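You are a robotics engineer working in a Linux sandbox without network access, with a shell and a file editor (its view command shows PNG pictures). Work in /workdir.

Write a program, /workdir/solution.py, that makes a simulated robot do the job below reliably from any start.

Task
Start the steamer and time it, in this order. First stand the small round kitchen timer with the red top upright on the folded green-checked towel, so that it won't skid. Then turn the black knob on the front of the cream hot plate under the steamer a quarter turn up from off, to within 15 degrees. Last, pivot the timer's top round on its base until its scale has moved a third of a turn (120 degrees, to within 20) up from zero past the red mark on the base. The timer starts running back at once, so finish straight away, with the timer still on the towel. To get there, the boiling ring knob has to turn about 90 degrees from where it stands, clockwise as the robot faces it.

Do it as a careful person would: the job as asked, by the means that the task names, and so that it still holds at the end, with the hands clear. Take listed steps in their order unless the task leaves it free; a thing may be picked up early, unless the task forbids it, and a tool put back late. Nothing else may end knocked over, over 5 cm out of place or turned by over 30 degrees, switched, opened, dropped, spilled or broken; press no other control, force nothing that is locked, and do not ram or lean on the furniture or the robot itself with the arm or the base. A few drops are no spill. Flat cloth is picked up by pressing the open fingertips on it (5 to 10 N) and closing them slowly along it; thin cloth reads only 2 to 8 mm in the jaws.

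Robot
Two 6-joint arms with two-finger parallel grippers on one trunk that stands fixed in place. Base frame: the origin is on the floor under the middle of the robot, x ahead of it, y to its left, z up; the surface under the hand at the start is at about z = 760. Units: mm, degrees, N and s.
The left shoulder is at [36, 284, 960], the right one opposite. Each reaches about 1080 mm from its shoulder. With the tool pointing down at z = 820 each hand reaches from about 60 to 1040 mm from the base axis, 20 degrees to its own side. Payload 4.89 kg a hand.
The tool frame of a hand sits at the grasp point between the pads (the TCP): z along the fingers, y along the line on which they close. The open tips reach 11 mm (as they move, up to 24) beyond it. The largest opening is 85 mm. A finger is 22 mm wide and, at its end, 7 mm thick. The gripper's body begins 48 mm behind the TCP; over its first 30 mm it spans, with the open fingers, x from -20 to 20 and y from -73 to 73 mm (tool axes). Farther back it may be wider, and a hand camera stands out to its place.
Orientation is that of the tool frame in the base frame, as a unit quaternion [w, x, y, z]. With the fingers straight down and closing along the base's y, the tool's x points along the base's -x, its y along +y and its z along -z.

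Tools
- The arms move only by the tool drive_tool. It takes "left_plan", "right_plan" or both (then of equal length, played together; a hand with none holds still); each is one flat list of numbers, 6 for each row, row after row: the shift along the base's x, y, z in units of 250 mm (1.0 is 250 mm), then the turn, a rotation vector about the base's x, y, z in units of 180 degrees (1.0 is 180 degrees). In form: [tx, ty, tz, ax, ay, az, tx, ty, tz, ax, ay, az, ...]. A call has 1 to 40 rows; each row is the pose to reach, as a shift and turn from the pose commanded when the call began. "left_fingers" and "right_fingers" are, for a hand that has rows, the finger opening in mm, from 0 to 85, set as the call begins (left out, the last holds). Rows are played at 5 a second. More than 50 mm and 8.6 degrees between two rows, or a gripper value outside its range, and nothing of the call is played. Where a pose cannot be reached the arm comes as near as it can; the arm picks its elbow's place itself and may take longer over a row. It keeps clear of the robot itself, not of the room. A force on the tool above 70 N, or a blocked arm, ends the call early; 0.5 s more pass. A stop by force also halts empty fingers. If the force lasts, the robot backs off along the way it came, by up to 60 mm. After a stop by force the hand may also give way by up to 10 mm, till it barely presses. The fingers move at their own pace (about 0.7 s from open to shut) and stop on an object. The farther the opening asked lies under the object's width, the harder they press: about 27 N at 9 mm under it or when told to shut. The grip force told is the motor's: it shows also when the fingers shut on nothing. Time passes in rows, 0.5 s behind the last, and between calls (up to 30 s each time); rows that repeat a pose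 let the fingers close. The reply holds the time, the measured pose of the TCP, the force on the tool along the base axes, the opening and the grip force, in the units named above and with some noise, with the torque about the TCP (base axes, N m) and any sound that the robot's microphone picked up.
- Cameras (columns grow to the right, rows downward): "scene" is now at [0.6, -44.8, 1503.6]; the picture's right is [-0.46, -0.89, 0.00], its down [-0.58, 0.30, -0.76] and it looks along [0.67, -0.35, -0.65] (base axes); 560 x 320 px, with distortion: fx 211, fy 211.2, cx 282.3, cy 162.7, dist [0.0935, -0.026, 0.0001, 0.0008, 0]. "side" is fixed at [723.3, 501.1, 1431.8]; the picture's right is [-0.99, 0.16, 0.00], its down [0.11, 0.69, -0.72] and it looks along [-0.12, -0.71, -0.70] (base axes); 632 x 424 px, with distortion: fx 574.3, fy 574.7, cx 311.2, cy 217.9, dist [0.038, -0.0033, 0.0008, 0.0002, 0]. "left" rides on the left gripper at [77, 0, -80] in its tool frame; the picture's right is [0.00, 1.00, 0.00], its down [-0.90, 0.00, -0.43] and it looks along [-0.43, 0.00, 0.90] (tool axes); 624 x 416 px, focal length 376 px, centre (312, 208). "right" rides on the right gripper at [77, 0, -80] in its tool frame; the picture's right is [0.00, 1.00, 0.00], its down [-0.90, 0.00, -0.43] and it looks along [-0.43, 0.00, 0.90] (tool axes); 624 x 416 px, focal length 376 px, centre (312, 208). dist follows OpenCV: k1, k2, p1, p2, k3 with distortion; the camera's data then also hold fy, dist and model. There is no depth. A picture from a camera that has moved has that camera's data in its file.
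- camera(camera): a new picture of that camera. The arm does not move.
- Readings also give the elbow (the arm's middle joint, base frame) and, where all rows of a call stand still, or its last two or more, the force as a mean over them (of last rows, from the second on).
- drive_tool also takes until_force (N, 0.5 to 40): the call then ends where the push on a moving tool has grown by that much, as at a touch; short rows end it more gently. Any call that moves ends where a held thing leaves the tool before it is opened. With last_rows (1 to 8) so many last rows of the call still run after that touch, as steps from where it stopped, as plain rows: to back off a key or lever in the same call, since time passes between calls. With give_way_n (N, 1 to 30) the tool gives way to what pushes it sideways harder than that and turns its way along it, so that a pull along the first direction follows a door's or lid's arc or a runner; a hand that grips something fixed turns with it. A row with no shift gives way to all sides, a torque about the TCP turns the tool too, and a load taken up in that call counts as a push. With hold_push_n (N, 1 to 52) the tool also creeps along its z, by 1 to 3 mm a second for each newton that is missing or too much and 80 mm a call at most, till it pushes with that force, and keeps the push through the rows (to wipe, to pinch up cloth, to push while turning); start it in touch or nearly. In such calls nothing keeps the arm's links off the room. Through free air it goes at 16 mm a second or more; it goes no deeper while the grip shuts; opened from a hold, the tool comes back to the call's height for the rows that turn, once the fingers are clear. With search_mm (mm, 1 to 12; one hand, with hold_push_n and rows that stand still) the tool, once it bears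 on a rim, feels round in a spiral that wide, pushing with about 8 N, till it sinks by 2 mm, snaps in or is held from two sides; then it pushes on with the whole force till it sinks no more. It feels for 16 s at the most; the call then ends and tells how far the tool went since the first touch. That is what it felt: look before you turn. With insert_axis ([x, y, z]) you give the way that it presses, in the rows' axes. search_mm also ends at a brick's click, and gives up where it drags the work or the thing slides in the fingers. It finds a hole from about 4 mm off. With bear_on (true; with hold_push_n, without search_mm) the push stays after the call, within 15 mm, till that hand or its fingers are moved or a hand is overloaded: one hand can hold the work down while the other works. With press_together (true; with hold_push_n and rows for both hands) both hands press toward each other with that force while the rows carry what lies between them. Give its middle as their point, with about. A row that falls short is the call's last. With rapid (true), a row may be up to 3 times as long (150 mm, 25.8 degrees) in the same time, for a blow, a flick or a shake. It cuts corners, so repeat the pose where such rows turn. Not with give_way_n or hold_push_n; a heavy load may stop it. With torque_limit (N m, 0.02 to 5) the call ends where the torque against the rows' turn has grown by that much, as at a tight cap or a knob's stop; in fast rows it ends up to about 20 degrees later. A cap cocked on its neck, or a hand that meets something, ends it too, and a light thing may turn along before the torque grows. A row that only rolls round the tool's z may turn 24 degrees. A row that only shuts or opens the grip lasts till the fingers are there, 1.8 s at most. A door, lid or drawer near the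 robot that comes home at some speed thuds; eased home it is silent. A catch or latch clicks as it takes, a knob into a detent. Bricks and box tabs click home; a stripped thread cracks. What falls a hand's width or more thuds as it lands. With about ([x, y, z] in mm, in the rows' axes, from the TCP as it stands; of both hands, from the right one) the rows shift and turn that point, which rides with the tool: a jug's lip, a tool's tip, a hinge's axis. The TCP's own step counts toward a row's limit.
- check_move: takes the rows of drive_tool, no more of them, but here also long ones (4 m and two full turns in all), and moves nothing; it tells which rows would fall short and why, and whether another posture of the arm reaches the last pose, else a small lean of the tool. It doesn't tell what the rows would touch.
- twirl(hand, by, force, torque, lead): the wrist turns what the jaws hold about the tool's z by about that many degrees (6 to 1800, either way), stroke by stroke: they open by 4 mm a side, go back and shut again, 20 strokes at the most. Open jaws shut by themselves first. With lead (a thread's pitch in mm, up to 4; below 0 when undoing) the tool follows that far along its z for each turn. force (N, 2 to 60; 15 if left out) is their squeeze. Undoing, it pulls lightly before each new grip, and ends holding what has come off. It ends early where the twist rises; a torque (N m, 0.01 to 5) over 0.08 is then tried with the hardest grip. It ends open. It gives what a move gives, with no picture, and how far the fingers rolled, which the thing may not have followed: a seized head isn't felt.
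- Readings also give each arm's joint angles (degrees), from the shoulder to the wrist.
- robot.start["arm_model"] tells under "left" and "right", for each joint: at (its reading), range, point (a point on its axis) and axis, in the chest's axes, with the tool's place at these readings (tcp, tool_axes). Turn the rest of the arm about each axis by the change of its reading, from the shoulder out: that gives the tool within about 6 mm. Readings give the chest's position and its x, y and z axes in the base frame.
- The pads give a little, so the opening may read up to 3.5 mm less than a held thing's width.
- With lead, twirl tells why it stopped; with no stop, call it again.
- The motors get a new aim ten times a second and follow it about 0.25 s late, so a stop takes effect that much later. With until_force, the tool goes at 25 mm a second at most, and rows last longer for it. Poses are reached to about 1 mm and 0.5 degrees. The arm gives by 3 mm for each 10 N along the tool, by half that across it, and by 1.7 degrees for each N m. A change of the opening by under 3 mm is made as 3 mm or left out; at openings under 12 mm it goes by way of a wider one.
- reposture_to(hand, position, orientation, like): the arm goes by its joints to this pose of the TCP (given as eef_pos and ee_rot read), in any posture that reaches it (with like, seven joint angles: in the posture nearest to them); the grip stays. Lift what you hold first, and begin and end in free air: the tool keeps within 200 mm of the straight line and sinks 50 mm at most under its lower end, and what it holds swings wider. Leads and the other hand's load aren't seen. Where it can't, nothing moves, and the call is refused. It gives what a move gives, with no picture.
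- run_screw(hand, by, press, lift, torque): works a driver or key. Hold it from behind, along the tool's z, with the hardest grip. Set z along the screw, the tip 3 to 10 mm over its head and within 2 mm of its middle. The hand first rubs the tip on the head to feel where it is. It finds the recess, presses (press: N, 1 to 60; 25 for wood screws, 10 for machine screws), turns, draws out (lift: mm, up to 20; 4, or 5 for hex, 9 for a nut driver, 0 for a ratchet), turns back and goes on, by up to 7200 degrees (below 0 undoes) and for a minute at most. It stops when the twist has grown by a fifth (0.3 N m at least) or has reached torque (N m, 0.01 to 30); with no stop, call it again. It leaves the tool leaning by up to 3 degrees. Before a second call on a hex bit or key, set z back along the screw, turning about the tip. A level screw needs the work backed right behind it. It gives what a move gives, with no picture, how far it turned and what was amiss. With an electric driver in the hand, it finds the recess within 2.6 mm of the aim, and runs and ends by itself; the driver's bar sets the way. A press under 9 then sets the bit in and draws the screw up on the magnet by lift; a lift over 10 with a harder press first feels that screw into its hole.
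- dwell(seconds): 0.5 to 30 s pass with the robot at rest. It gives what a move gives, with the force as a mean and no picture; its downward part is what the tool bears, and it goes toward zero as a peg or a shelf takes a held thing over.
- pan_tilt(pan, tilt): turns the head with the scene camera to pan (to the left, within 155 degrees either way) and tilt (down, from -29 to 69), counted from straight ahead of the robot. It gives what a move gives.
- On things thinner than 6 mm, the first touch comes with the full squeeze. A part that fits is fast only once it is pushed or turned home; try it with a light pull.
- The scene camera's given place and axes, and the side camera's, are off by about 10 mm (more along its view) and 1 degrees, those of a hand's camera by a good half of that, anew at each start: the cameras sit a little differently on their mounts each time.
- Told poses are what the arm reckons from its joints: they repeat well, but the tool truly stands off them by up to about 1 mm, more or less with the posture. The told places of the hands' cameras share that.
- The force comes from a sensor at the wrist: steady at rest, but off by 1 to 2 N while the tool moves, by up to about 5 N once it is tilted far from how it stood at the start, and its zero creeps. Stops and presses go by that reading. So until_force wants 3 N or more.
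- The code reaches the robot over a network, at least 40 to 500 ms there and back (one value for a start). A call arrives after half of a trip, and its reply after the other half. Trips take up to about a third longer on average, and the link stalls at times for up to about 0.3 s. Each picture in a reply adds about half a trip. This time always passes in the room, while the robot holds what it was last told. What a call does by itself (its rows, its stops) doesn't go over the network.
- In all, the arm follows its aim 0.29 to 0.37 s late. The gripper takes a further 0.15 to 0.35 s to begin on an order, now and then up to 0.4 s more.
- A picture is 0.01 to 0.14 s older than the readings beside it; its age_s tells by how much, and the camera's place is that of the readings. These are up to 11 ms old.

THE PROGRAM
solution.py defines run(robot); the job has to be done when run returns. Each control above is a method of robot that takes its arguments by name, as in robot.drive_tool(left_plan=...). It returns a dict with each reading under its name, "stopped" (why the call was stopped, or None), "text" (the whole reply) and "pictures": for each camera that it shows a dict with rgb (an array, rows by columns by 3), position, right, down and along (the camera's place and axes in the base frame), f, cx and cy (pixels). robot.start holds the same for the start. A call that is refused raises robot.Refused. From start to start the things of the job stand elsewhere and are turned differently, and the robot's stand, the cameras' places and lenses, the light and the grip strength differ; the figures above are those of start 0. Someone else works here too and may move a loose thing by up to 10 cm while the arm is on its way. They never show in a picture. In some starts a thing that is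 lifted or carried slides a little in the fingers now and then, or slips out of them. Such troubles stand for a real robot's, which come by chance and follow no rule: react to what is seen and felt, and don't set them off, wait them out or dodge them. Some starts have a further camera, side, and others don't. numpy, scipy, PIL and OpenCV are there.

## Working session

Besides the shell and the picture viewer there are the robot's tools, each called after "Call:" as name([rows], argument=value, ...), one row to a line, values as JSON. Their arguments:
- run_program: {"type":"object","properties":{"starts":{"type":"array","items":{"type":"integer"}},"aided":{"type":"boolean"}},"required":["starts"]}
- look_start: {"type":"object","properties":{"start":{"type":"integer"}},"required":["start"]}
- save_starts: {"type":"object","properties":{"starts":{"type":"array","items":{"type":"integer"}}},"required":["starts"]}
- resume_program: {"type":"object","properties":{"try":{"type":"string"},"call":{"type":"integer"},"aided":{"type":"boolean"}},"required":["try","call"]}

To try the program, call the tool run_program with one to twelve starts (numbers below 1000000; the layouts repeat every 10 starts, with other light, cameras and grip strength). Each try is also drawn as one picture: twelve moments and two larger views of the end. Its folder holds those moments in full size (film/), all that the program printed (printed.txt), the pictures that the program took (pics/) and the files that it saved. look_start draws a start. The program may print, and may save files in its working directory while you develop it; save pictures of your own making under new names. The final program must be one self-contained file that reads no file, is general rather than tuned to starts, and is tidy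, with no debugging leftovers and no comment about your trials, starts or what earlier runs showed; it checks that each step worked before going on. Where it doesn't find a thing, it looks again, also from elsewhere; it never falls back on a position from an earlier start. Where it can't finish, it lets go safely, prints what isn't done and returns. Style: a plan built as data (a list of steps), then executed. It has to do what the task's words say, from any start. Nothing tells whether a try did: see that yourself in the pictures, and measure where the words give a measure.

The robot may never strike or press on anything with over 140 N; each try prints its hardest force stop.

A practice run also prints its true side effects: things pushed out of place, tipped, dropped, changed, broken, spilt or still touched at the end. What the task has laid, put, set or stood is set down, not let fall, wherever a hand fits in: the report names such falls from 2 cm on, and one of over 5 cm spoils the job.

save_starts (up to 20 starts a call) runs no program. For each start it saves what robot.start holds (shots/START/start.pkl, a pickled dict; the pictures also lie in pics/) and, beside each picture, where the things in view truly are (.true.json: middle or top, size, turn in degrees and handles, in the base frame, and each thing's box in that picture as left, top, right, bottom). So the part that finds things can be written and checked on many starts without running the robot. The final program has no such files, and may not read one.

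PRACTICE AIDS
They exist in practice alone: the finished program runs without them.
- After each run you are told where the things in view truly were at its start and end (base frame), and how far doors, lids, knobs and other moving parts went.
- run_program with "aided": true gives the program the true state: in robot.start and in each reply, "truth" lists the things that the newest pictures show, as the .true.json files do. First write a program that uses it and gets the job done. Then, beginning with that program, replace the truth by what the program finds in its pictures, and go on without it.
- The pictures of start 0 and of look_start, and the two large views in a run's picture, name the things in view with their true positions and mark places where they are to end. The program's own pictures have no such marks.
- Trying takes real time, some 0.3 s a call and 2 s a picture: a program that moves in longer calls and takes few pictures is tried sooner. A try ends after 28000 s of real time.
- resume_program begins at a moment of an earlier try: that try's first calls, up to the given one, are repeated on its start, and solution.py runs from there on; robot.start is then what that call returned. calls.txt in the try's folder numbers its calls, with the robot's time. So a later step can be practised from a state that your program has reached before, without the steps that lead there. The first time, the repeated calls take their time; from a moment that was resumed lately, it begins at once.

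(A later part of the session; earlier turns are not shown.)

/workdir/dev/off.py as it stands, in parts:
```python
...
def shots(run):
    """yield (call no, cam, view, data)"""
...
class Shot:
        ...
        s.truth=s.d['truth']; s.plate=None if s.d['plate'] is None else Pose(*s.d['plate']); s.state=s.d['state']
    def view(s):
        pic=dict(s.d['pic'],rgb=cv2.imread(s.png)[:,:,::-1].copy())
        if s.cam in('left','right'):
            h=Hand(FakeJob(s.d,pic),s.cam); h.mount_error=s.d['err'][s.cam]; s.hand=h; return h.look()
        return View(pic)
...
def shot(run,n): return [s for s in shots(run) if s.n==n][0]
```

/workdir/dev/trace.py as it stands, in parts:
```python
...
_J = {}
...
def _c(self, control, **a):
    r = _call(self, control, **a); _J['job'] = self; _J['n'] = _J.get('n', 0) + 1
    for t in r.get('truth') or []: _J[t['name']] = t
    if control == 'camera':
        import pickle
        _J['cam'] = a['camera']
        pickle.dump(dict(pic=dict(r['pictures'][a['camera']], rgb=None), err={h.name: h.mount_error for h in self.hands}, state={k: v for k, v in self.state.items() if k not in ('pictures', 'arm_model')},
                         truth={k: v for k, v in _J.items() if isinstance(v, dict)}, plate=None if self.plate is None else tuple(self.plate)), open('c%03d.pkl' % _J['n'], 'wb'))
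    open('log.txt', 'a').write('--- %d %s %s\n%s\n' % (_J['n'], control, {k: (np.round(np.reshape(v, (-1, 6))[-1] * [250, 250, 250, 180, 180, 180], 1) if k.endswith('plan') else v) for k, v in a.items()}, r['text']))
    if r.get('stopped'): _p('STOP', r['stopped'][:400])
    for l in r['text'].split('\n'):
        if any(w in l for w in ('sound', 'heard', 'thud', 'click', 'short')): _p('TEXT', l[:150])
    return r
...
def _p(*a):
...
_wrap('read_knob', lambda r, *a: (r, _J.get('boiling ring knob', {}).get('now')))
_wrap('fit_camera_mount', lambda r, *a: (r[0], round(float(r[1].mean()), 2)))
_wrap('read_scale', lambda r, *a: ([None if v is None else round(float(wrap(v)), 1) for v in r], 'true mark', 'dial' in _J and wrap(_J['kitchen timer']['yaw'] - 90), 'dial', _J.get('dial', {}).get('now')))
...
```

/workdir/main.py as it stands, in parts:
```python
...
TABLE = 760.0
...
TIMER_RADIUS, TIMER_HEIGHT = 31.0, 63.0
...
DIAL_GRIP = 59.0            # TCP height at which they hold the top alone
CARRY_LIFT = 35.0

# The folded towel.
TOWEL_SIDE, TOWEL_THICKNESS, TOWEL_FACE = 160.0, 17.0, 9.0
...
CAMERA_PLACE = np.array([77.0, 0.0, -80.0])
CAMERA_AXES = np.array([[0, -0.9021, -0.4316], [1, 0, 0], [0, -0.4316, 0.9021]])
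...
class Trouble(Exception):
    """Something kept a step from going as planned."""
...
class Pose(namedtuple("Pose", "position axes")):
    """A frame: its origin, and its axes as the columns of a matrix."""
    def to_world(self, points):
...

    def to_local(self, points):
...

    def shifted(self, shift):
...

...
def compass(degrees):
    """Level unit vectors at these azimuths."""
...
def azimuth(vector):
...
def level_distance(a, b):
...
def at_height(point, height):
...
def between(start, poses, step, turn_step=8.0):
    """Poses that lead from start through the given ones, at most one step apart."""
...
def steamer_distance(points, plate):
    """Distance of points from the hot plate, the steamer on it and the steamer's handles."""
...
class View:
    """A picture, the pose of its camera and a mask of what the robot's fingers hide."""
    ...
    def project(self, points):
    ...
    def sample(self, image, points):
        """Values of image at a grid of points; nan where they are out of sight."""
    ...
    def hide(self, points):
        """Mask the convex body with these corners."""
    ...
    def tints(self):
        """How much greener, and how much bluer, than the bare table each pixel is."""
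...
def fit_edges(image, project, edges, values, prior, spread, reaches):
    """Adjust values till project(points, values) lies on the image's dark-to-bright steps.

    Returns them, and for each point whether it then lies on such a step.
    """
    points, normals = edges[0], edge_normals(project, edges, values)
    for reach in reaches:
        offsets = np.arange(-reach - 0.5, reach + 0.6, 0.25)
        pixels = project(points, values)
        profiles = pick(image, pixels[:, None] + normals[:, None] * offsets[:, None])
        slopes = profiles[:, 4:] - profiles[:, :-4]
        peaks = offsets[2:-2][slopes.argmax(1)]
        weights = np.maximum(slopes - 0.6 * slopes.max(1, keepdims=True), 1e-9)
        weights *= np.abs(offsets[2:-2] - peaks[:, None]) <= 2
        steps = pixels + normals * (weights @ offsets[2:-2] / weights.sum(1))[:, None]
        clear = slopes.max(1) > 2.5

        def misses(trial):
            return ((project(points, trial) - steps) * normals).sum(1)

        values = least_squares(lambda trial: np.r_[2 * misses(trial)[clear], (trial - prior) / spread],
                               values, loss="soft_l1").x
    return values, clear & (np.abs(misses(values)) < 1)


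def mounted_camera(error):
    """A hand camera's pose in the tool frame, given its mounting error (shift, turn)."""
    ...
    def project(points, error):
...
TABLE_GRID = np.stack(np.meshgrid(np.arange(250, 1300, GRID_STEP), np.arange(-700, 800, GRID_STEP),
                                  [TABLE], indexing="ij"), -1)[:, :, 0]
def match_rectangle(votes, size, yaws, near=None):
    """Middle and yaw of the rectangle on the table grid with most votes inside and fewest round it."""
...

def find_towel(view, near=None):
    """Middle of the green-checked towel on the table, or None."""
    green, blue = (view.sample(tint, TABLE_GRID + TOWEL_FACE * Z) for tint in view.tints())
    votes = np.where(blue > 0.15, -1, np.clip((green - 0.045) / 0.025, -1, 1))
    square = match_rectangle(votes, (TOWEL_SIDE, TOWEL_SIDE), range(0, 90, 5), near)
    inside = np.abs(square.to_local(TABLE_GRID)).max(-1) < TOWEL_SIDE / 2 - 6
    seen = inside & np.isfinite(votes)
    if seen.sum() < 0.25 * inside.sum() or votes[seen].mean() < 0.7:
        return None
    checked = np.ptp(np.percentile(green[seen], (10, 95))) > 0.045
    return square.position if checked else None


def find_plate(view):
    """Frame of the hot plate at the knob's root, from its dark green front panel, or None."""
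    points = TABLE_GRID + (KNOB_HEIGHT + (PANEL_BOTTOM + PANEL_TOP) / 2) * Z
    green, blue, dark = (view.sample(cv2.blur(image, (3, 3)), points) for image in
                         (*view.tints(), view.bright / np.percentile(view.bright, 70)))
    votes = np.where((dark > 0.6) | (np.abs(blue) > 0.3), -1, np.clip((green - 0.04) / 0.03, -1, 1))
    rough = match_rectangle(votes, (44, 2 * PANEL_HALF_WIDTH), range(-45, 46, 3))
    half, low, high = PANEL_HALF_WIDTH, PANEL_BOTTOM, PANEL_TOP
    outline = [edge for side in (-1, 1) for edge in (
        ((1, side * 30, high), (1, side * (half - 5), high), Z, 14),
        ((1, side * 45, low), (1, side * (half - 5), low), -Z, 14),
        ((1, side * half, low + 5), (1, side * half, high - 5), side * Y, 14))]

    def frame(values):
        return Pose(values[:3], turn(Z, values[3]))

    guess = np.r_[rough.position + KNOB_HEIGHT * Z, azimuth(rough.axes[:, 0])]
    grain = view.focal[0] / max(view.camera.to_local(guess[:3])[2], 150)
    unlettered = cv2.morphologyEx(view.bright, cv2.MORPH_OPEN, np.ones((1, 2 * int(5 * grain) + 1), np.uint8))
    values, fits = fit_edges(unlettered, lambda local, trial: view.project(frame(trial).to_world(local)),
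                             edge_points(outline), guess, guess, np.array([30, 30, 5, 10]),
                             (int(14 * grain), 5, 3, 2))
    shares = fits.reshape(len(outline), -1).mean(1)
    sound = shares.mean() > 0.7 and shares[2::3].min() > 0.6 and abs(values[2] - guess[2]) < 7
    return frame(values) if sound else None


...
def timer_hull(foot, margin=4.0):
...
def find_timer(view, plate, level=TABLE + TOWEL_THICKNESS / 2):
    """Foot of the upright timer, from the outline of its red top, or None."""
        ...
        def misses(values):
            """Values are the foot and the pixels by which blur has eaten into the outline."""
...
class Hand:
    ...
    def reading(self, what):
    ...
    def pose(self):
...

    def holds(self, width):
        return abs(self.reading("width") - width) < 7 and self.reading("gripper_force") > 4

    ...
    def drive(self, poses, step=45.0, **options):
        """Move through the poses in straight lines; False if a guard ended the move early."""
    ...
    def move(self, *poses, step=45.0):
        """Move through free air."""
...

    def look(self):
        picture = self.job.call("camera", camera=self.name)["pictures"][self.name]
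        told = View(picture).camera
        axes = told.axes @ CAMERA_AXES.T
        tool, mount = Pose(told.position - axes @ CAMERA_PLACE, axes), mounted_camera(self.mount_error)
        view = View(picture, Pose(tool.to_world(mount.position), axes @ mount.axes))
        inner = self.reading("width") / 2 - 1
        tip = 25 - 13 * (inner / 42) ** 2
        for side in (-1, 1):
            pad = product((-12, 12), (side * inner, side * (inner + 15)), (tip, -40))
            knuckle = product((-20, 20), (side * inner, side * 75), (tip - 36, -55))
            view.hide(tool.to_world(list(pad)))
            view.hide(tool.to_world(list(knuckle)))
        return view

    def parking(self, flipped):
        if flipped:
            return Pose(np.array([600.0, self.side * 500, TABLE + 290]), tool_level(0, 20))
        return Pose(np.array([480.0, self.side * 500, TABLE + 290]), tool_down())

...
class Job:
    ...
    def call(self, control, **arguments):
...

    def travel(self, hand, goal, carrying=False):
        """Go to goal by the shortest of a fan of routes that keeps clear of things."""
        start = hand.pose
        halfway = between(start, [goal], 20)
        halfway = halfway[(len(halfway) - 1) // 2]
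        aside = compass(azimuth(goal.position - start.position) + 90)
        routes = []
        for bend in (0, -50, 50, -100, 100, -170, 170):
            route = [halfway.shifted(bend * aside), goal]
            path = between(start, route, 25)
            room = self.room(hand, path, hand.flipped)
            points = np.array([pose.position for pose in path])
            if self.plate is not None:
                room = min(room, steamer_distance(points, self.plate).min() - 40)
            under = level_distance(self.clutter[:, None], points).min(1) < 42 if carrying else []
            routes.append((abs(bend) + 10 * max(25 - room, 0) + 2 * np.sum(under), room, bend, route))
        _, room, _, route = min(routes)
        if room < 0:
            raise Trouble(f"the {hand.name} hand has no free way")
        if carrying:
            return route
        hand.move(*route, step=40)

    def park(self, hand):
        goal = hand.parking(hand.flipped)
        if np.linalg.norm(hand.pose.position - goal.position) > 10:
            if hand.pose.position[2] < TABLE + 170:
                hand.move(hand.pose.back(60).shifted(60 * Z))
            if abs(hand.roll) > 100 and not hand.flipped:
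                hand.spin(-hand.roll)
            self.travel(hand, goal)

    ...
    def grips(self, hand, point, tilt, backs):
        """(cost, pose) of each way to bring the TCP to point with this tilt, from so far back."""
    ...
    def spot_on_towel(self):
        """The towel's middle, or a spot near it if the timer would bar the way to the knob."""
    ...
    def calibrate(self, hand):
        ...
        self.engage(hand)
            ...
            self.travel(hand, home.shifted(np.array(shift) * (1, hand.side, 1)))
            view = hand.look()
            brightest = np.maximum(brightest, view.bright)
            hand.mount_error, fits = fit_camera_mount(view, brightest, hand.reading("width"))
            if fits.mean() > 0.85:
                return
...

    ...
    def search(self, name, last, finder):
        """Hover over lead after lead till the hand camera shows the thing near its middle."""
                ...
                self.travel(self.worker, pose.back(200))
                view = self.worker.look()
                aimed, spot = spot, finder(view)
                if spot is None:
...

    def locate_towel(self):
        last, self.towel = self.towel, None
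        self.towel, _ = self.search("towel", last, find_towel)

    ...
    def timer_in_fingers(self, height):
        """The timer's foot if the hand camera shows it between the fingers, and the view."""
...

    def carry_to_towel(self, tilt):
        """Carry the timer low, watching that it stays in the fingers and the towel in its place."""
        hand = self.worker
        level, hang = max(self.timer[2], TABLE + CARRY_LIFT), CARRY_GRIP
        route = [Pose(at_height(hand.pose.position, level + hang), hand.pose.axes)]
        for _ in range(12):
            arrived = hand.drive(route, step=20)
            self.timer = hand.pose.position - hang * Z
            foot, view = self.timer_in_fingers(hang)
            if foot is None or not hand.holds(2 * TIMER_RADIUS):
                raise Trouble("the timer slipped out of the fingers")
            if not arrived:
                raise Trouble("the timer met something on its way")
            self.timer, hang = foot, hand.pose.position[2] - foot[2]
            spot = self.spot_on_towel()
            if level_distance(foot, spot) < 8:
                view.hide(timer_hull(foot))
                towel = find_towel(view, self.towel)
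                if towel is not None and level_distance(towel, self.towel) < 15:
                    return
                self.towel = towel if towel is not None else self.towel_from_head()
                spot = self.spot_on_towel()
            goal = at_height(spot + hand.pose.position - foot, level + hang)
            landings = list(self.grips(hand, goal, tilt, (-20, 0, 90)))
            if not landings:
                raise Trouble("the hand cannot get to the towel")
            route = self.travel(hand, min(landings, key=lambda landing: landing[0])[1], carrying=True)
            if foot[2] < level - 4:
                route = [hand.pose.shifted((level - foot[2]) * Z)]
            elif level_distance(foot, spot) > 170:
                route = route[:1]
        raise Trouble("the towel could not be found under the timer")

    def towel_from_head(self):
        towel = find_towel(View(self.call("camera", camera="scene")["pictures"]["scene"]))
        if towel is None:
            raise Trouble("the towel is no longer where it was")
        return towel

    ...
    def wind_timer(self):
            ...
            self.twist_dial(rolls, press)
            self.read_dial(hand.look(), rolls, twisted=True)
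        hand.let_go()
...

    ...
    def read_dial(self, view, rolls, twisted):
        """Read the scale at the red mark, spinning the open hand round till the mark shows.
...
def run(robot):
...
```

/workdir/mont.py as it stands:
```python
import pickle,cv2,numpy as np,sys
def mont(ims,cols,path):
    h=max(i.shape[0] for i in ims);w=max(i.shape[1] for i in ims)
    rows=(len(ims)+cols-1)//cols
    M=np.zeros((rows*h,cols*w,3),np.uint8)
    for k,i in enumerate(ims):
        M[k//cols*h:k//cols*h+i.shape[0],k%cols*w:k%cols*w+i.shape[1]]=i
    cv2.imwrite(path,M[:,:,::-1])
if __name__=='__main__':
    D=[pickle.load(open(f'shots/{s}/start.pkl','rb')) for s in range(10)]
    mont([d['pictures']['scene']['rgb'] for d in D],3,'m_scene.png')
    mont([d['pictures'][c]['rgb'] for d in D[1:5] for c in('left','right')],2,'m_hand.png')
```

View /workdir/m.png

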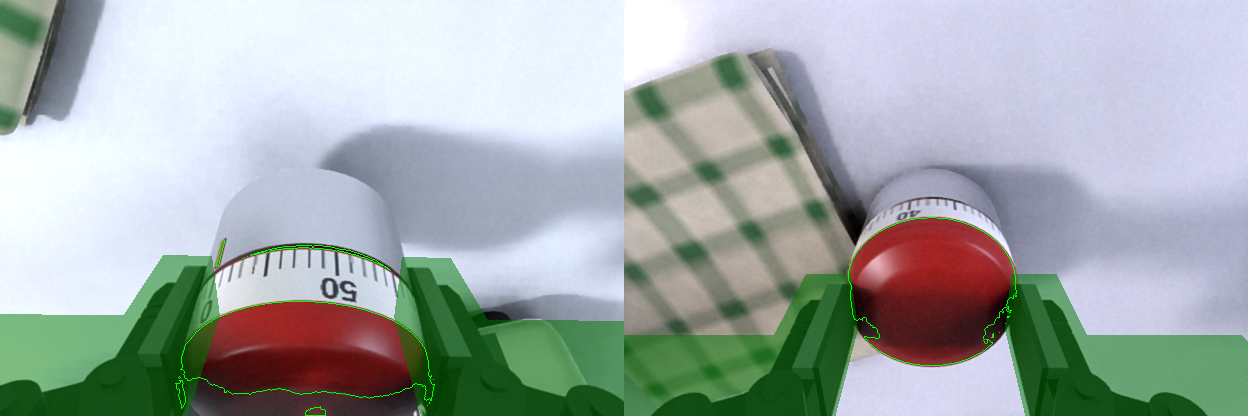

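```bash
cd /workdir && python3 - <<'EOF'
s=open('main.py').read()
def rep(a,b,n=1):
    global s
    assert s.count(a)>=1,a
    s=s.replace(a,b)
# edge fit: only points in the picture count
rep('''    Returns them, and for each point whether it then lies on such a step.''','''    Returns them, and for each point 1 if it then lies on such a step, 0 if not, nan if out of view.''')
rep('''        clear = slopes.max(1) > 2.5
''','''        inside = ((pixels > reach) & (pixels < np.array(image.shape[::-1]) - reach - 1)).all(1)
        clear = inside & (slopes.max(1) > 2.5)
''')
rep('''    return values, clear & (np.abs(misses(values)) < 1)''','''    return values, np.where(inside, clear & (np.abs(misses(values)) < 1), np.nan)''')
rep('''    shares = fits.reshape(len(outline), -1).mean(1)''','''    shares = np.nan_to_num(fits).reshape(len(outline), -1).mean(1)''')
rep('''            if fits.mean() > 0.85:''','''            if np.nansum(fits) > max(0.85 * np.isfinite(fits).sum(), 0.5 * len(fits)):''')
old=s[s.index('def find_towel(view, near=None):'):s.index('def find_plate(view):')]
new='''def find_towel(view, plate, near=None):
    """Middle of the green-checked towel on the table, or None."""
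    greenness, blueness = view.tints()
    points = TABLE_GRID + TOWEL_FACE * Z
    green, blue = view.sample(np.where(greenness < -0.12, np.nan, greenness), points), view.sample(blueness, points)
    behind, aside, _ = plate.to_local(points).transpose(2, 0, 1)
    barred = (blue > 0.15) | ((behind > 0) & (np.abs(aside) < 300))
    votes = np.where(barred, -1, np.clip((green - 0.03) / 0.015, -1, 1))
    square = match_rectangle(votes, (TOWEL_SIDE, TOWEL_SIDE), range(0, 90, 5), near)
    inside = np.abs(square.to_local(TABLE_GRID)).max(-1) < TOWEL_SIDE / 2 - 6
    seen = inside & np.isfinite(green)
    if seen.sum() < 0.25 * inside.sum() or votes[seen].mean() < 0.6:
        return None
    checked = np.ptp(np.percentile(green[seen], (10, 95))) > 0.045
    return square.position if checked else None


'''
s=s.replace(old,new)
old=s[s.index('    def look(self):'):s.index('    def parking(self, flipped):')]
new='''    def peek(self):
        """A picture for measuring what is between the fingers, where they hide none of it."""
        picture = self.job.call("camera", camera=self.name)["pictures"][self.name]
        told = View(picture).camera
        axes = told.axes @ CAMERA_AXES.T
        tool, mount = Pose(told.position - axes @ CAMERA_PLACE, axes), mounted_camera(self.mount_error)
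        return View(picture, Pose(tool.to_world(mount.position), axes @ mount.axes))

    def mask_fingers(self, view):
        inner = self.reading("width") / 2 - 1
        tip = 25 - 13 * (inner / 42) ** 2
        for side in (-1, 1):
            pad = product((-12, 12), (side * inner, side * (inner + 15)), (tip, -40))
            knuckle = product((-20, 20), (side * inner, side * 75), (tip - 36, -55))
            view.hide(self.pose.to_world(list(pad)))
            view.hide(self.pose.to_world(list(knuckle)))
        return view

    def look(self):
        return self.mask_fingers(self.peek())

'''
s=s.replace(old,new)
rep('''self.search("towel", last, find_towel)''','''self.search("towel", last, lambda view: find_towel(view, self.plate))''')
rep('''        view = self.worker.look()
        expected''','''        view = self.worker.peek()
        expected''')
rep('''                view = hand.look()
            foot = find_timer(view, self.plate, self.timer[2])''','''                view = hand.peek()
            foot = find_timer(view, self.plate, self.timer[2])''')
rep('self.read_dial(hand.look(), rolls','self.read_dial(hand.peek(), rolls')
rep('find_towel(view, self.towel)','find_towel(view, self.plate, self.towel)')
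rep('''        towel = find_towel(View(self.call("camera", camera="scene")["pictures"]["scene"]))''','''        towel = find_towel(View(self.call("camera", camera="scene")["pictures"]["scene"]), self.plate)''')

old=s[s.index('    def travel(self, hand, goal, carrying=False):'):s.index('    def park(self, hand):')]
new='''    def route(self, hand, goal, low=False):
        """The shortest of a fan of routes to goal that keeps clear of things."""
        start = hand.pose
        halfway = between(start, [goal], 20)
        halfway = halfway[(len(halfway) - 1) // 2]
        aside = compass(azimuth(goal.position - start.position) + 90)
        routes = []
        for bend in (0, -50, 50, -100, 100, -170, 170):
            route = [halfway.shifted(bend * aside), goal]
            path = between(start, route, 25)
            room = self.room(hand, path, hand.flipped)
            points = np.array([pose.position for pose in path])
            if self.plate is not None:
                room = min(room, steamer_distance(points, self.plate).min() - 40)
            under = level_distance(self.clutter[:, None], points).min(1) < 42 if low else []
            routes.append((abs(bend) + 10 * max(25 - room, 0) + 2 * np.sum(under), room, bend, route))
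        _, room, _, route = min(routes)
        if room < 0:
            raise Trouble(f"the {hand.name} hand has no free way")
        return route

    def travel(self, hand, goal):
        hand.move(*self.route(hand, goal), step=40)

'''
s=s.replace(old,new)
old=s[s.index('    def carry_to_towel(self, tilt):'):s.index('    def towel_from_head(self):')]
new='''    def carry_to_towel(self, tilt):
        """Carry the timer over the towel's middle, and follow the towel if that has moved."""
        hand = self.worker
        self.carry(hand.pose)
        for _ in range(4):
            goal = at_height(self.spot_on_towel() + hand.pose.position - self.timer, hand.pose.position[2])
            landings = list(self.grips(hand, goal, tilt, (-20, 0, 90)))
            if not landings:
                raise Trouble("the hand cannot get to the towel")
            route = self.route(hand, min(landings, key=lambda landing: landing[0])[1], low=True)
            for leg in between(hand.pose, route, CARRY_LEG):
                view = self.carry(leg)
            view.hide(timer_hull(self.timer))
            towel = find_towel(hand.mask_fingers(view), self.plate, self.towel)
            if towel is not None and level_distance(towel, self.towel) < 15:
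                return
            self.towel = towel if towel is not None else self.towel_from_head()
        raise Trouble("the towel could not be found under the timer")

    def carry(self, pose):
        """Go one short leg with the timer just above towel height, making up for any sliding."""
        hand = self.worker
        for _ in range(3):
            hang = hand.pose.position[2] - self.timer[2]
            goal = Pose(at_height(pose.position, TABLE + CARRY_LIFT + hang), pose.axes)
            arrived = hand.drive([goal], step=20)
            self.timer = hand.pose.position - hang * Z
            foot, view = self.timer_in_fingers(hang)
            if foot is None or not hand.holds(2 * TIMER_RADIUS, 3):
                raise Trouble("the timer slipped in the fingers")
            if not arrived:
                raise Trouble("the timer met something on its way")
            self.timer = foot
            if foot[2] > TABLE + CARRY_LIFT - 6:
                return view
        raise Trouble("the timer keeps sliding in the fingers")

'''
s=s.replace(old,new)
rep('''    def holds(self, width):
        return abs(self.reading("width") - width) < 7 and''','''    def holds(self, width, slack=7):
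        return abs(self.reading("width") - width) < slack and''')
rep('''CARRY_LIFT = 35.0
''','''CARRY_LIFT = 35.0           # height of its foot above the table while it is carried
CARRY_LEG = 35.0            # distance between two looks at it then
''')
open('main.py','w').write(s)
s=open('dev/trace.py').read()
rep("round(float(r[1].mean()), 2)","round(float(np.nanmean(r[1])), 2), int(np.isfinite(r[1]).sum())")
rep("    for t in r.get('truth') or []: _J[t['name']] = t\n","""    for t in r.get('truth') or []:
        o = _J.get(t['name'])
        if o and 'centre' in t and np.linalg.norm(np.subtract(o['centre'], t['centre'])) > 6 and t['name'] != 'dial' and not (t['name'] == 'kitchen timer' and self.worker.holds(62)): _p('MOVED', t['name'], o['centre'], t['centre'], t.get('tilt'))
        _J[t['name']] = t
""")
rep("r['stopped'][:400]","r['stopped'][:80]")
open('dev/trace.py','w').write(s)
EOF
sed -i 's/h.mount_error=s.d\[.err.\]\[s.cam\]; s.hand=h; return h.look()/h.mount_error=s.d["err"][s.cam]; s.hand=h; return h.look() if mask else h.peek()/; s/def view(s):/def view(s,mask=True):/' dev/off.py
cat > t.py <<'EOF'
from dev.off import *
from multiprocessing import Pool
def f(run):
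    out=[]
    for s in shots(run):
        if s.plate is None or s.n>130: continue
        t=s.truth.get('folded tea towel')
        if not t: continue
        v=s.view(); ft=s.foot()
        if ft is not None and s.cam!='scene' and np.linalg.norm(s.hand.pose.position-ft)<70:
            r=find_timer(s.view(False),s.plate,ft[2]+3); out.append(('T',s.n,None if r is None else r-ft))
            v.hide(timer_hull(ft))
        r=find_towel(v,s.plate); p=v.project(np.array(t['centre']))
        vis=v.camera.to_local(t['centre'])[2]>0 and 30<p[0]<v.hidden.shape[1]-30 and 30<p[1]<v.hidden.shape[0]-30
        e=None if r is None else level_distance(r,np.array(t['centre']))
        if (r is None and vis) or (r is not None and e>(40 if s.cam=='scene' else 10)): print(run[-6:],s.n,s.cam,e,p,flush=True)
    T=[o[2] for o in out if o[2] is not None]
    if T: print(run[-6:],'timer none',[o[1] for o in out if o[2] is None],np.min(T,0),np.max(T,0))
Pool(2).map(f,sorted(glob.glob('runs/012_*')))
EOF
time python3 t.py | sort
```

```text
art107 timer none [] [-3.7 -1.8 -1.6] [3.2 2.3 1.6]
art108 timer none [] [ 0.4 -1.  -3.7] [ 2.4  0.5 -1.1]
art109 timer none [] [-1.4 -0.4 -0.4] [1.1 0.8 1.1]
art110 40 left None [ 32.6 326.7]
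art110 timer none [] [-2.2 -0.8 -0.4] [1.4 1.3 0.6]
art111 timer none [] [-0.7 -0.7 -0.5] [0.5 0.2 0.8]
art112 timer none [] [-0.8 -0.1 -0.3] [-0.   0.5  1.1]
art113 28 left 23.706539182259394 [ 97.1 177.3]
art113 timer none [] [-0.9  0.2 -0.4] [-0.1  1.1  1.3]
art114 106 right 947.5193929413794 [-7.3e+07 -1.1e+08]
art114 112 right 928.9052696588603 [ 2.0e+06 -1.1e+08]
art114 117 left 901.2796458369622 [-2518.2 -2571. ]
art114 63 left 505.2534017698446 [-184.3  115.9]
art114 79 left 901.2796458369622 [-2540.1 -2565.8]
art114 timer none [] [-1.7 -0.1  0.8] [-0.6  0.4  1. ]
art115 30 left 14.560219778561036 [318.5 185.8]
art115 timer none [] [-1.7 -1.2  0.6] [ 0.2 -0.   2. ]
art117 timer none [] [-2.4 -0.2 -1.3] [-0.2  1.1  1. ]
art118 timer none [] [-2.6 -0.7 -0.5] [1.  0.7 0.3]
real	0m45.791s
user	1m18.976s
sys	0m0.917s
```

```bash
cd /workdir && cat > t.py <<'EOF'
from dev.off import *
from mont import mont
ims=[]
for run,n in (('runs/012_start114',63),('runs/012_start114',79),('runs/012_start114',106),('runs/012_start114',112),('runs/012_start115',30),('runs/012_start113',28)):
    s=shot(run,n); v=s.view(); im=np.clip(v.rgb*1.1,0,255).astype(np.uint8).copy()
    if np.linalg.norm(s.hand.pose.position-s.foot())<70: v.hide(timer_hull(s.foot()))
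    r=find_towel(v,s.plate); p=v.project(r+9*Z); cv2.circle(im,(int(p[0]),int(p[1])),5,(255,0,0),-1)
    g=v.sample(v.tints()[0],TABLE_GRID+9*Z); m=(level_distance(TABLE_GRID,r)<75)&np.isfinite(g); print(n,r,np.percentile(g[m],(10,50,95))*100)
    ims.append(cv2.resize(im,None,fx=.6,fy=.6,interpolation=cv2.INTER_AREA))
mont(ims,3,'m.png')
EOF
python3 t.py; for s in 107 108; do head -2 runs/012_start$s/trace.txt;  grep "find_timer left\|read_scale\|twist_dial" runs/012_start$s/trace.txt | cut -c1-120 | sed 's/\[[0-9. -]*\] err//' | tr '\n' ';' | sed 's/find_timer left//g; s/tilt 0//g'; echo; done
```

```text
63 [918. 344. 760.] [0.9 7.6 9.3]
79 [1162.  656.  760.] [ 8.5 15.  44.7]
106 [1186.  696.  760.] [ 1.5 12.1 15.7]
112 [1122.  720.  760.] [ 9.6 11.8 15.8]
30 [654.  64. 760.] [ 5.1  8.5 31.8]
28 [638.  44. 760.] [ 5.2  9.  33.8]
[3 5s] fit_camera_mount left (array([-8.1, -1.1, -1.5,  0.2, -0.2,  0.4]), 1.0)
[5 8s] fit_camera_mount right (array([-0.5, -1.7,  7.5, -1. , -0.2,  0.2]), 0.94)
[18 37s]   [-3.5  1.2 -0. ] ;[21 42s]   [-2.6 -0.2 -0.3] ;[23 47s]   [-2.7 -0.4 -0.1] ;[26 51s]   [-2.5 -0.6 -1. ] ;[28 55s]   [-2.7  0.3 -0.4] ;[30 58s]   [-2.4  1.5 -0. ] tilt 1;[35 68s]   [-2.8  1.8  0.3] ;[55 115s]   [-2.8  1.6  0.4] ;[58 119s]   [-2.1  1.4 -0.5] ;[60 123s]   [-1.5  1.1 -1.2] ;[60 123s]   [-1.5  1.1 -1.2] ;[60 123s] read_scale left ([None, -174.5], 'true mark', -54.0, 'dial', 0.2);[62 125s]   [-0.7  2.3 -1.1] ;[62 125s] read_scale left ([None, 96.1], 'true mark', -54.0, 'dial', 0.2);[64 128s]   [ 1.8  1.9 -0.9] ;[64 128s] read_scale left ([None, 66.1], 'true mark', -54.0, 'dial', 0.2);[66 130s]   [ 3.2 -0.7 -1.2] ;[66 130s] read_scale left ([-53.9, 4.8], 'true mark', -54.0, 'dial', 0.2);[71 144s] twist_dial (array([125.6, -53.9, 143.6]), [-2.5, 1.9, 8.3], [679.5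, -74.4, 835.9]);[72 144s]   [ 2.8 -0.3 -1.3] ;[72 144s] read_scale left ([None, -54.7], 'true mark', -59.0, 'dial', 120.6);[75 151s]   [ 1.6 -1.8 -1.6] ;[75 151s] read_scale left ([-59.2, -52.7], 'true mark', -59.0, 'dial', 114.6);[80 160s] twist_dial (array([126.6, -59.2, 160.5]), [-5.1, 1.3, 13.0], [681.8, -77.8, 836.1]);[81 160s]   [ 1.3 -1.7 -1.6] ;[81 160s] read_scale left ([-59.1, -68.3], 'true mark', -60.0, 'dial', 129.3);[84 165s]   [ 1.5 -2.7 -0.7] ;
[3 5s] fit_camera_mount left (array([  4.4,  -5.3, -13.5,   0.4,   0.2,   0.1]), 1.0)
[5 6s] fit_camera_mount right (array([ 2.1,  3.4, -0.6,  0.7, -0.3, -0.4]), 0.99)
[18 33s]   [ 0.3 -0.5 -4. ] ;[21 37s]   [ 1.5 -0.6 -3. ] ;[23 41s]   [ 1.2 -0.5 -1.7] ;[26 45s]   [ 1.4 -0.5 -2.1] ;[28 48s]   [-0.3  0.7 -0.4] ;[30 50s]   [ 2.4 -1.3 -3.7] ;[35 58s]   [-0.5  0.  -1.7] ;[55 101s]   [-0.4  0.1 -1.4] ;[58 104s]   [ 0.6 -0.  -2.2] ;[60 108s]   [ 1.6 -0.8 -3.5] ;[60 108s]   [ 1.6 -0.8 -3.5] ;[60 108s] read_scale left ([-166.9, 133.3], 'true mark', -168.0, 'dial', 0.1);[65 120s] twist_dial (array([127. , 193.1, 119.8]), [-2.0, 1.8, 9.1], [643.2, -124.7, 836.0]);[66 120s]   [ 0.7  0.6 -3.4] ;[66 120s] read_scale left ([-170.1, -174.4], 'true mark', -170.0, 'dial', 124.7);[69 124s]   [-0.8  0.3 -1.9] ;
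```

View /workdir/m.png

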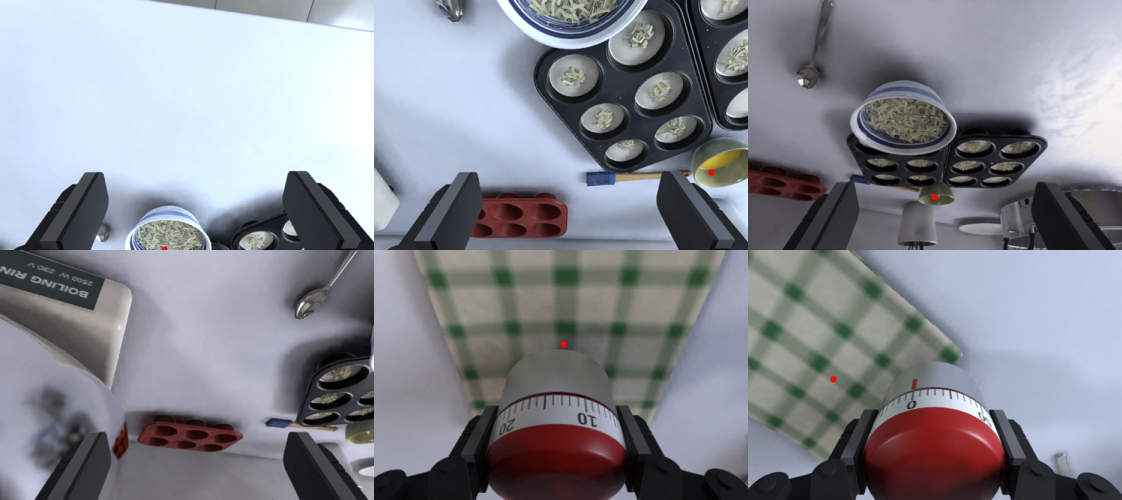

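```bash
cd /workdir && python3 - <<'EOF'
s=open('main.py').read()
a='''    checked = np.ptp(np.percentile(green[seen], (10, 95))) > 0.045
    return square.position if checked else None
'''
b='''    ground, checks = np.percentile((green + blue / 2)[seen], (10, 95))
    contrast = min(0.12 * view.focal[0] / view.camera.to_local(square.position)[2], 0.1)
    return square.position if ground < 0.06 and checks > max(ground, 0) + contrast else None
'''
assert a in s
s=s.replace(a,b); open('main.py','w').write(s)
EOF
cat > t.py <<'EOF'
from dev.off import *
from multiprocessing import Pool
def f(run):
    out=[]
    for s in shots(run):
        if s.plate is None or s.n>130: continue
        t=s.truth.get('folded tea towel')
        if not t: continue
        v=s.view(); ft=s.foot()
        if ft is not None and s.cam!='scene' and np.linalg.norm(s.hand.pose.position-ft)<70: v.hide(timer_hull(ft))
        r=find_towel(v,s.plate); p=v.project(np.array(t['centre']))
        vis=v.camera.to_local(t['centre'])[2]>0 and 30<p[0]<v.hidden.shape[1]-30 and 30<p[1]<v.hidden.shape[0]-30
        e=None if r is None else level_distance(r,np.array(t['centre']))
        if (r is None and vis) or (r is not None and e>(40 if s.cam=='scene' else 15)): print(run[-6:],s.n,s.cam,e,p,flush=True)
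        if vis and (s.cam=='scene' or s.n<15):
            g,b=(v.sample(x,TABLE_GRID+9*Z) for x in v.tints()); m=(level_distance(TABLE_GRID,r if r is not None else np.array(t['centre']))<72)&np.isfinite(g)
            out.append((s.cam[0],np.percentile((g+b/2)[m],(10,95))*100))
    print(run[-6:],*[f'{c}{x}' for c,x in out[:4]])
Pool(2).map(f,sorted(glob.glob('runs/01[12]_*')))
EOF
time python3 t.py | sort
```

```text
art107 s[0.  5.4] l[-4.7 26.5] s[-0.   5.4]
art108 s[-2.2  7.9] l[-5.3 26.5] s[-2.3  7.9]
art109 s[-1.2  9.2] l[-4.7 27.8] s[-1.1  9.2]
art110 40 left None [ 32.6 326.7]
art110 s[0.7 7.7] l[-4.4 28.3] s[0.7 7.8]
art111 s[-3.1  8.4] l[-4.6 25.6] s[-3.2  8.3]
art112 s[-2.7 11.6] l[-4.7 27.6] s[-2.6 11.5]
art113 28 left 23.706539182259394 [ 97.1 177.3]
art113 s[-0.3  7.4] l[-4.3 28. ] s[-0.5  7.3]
art114 s[-0.2  8.9] l[-4.4 29.5] s[-0.2  9.2] s[-48.8   8.9]
art115 s[-0.6  8.1] l[-4.2 30.1] s[-0.8  8. ]
art116
art117 s[3.  9.7] l[-4.6 26.5] s[3.  9.7]
art118 s[0.7 7.2] l[-4.4 29.6] s[0.5 7.1]
start0 s[-0.8  5.6] l[-4.7 29.3] s[-0.8  6.1]
start1 s[-1.   4.7] l[-4.9 28.6] s[-1.1  4.7]
start2 s[0.5 7.4] l[-4.4 28.4] s[0.6 7.5]
start3 s[-0.2  5.1] l[-4.1 26.8] s[-0.3  5.1]
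start4 s[-0.5  9.3] l[-4.5 24.4] s[-0.4  9.3]
start6 28 left 17.0 [ 61.3 236.8]
start6 s[1.2 9.3] l[-4.9 30.1] s[1.1 9.4]
real	0m52.295s
user	1m33.464s
sys	0m2.952s
```

```bash
cd /workdir && cat main.py dev/trace.py > solution.py; python3 -c "import solution"; cat > dev/sum.py <<'EOF'
import sys,glob,re
for run in sorted(glob.glob(sys.argv[1])):
    L=open(run+'/trace.txt').read().split('\n')
    errs=[[float(x) for x in m.group(1).split()] for l in L for m in [re.search(r'find_timer (?:left|right).* err \[(.*)\]',l)] if m]
    pl=[m.group(1) for l in L for m in [re.search(r'find_plate.* err (\[.*\])',l)] if m]
    print(run[5:], 'timer err max',[max(abs(e[i]) for e in errs) for i in range(3)] if errs else None,'plate',pl[-1:] ,'cal',[re.search(r'\), (.*)\)',l).group(1) for l in L if 'fit_cam' in l])
    for l in L:
        if 'MOVED' in l or ' None' in l and 'read_scale' not in l or 'TEXT' in l: print('    ',l[:130])
EOF
```

```text
(no output)
```

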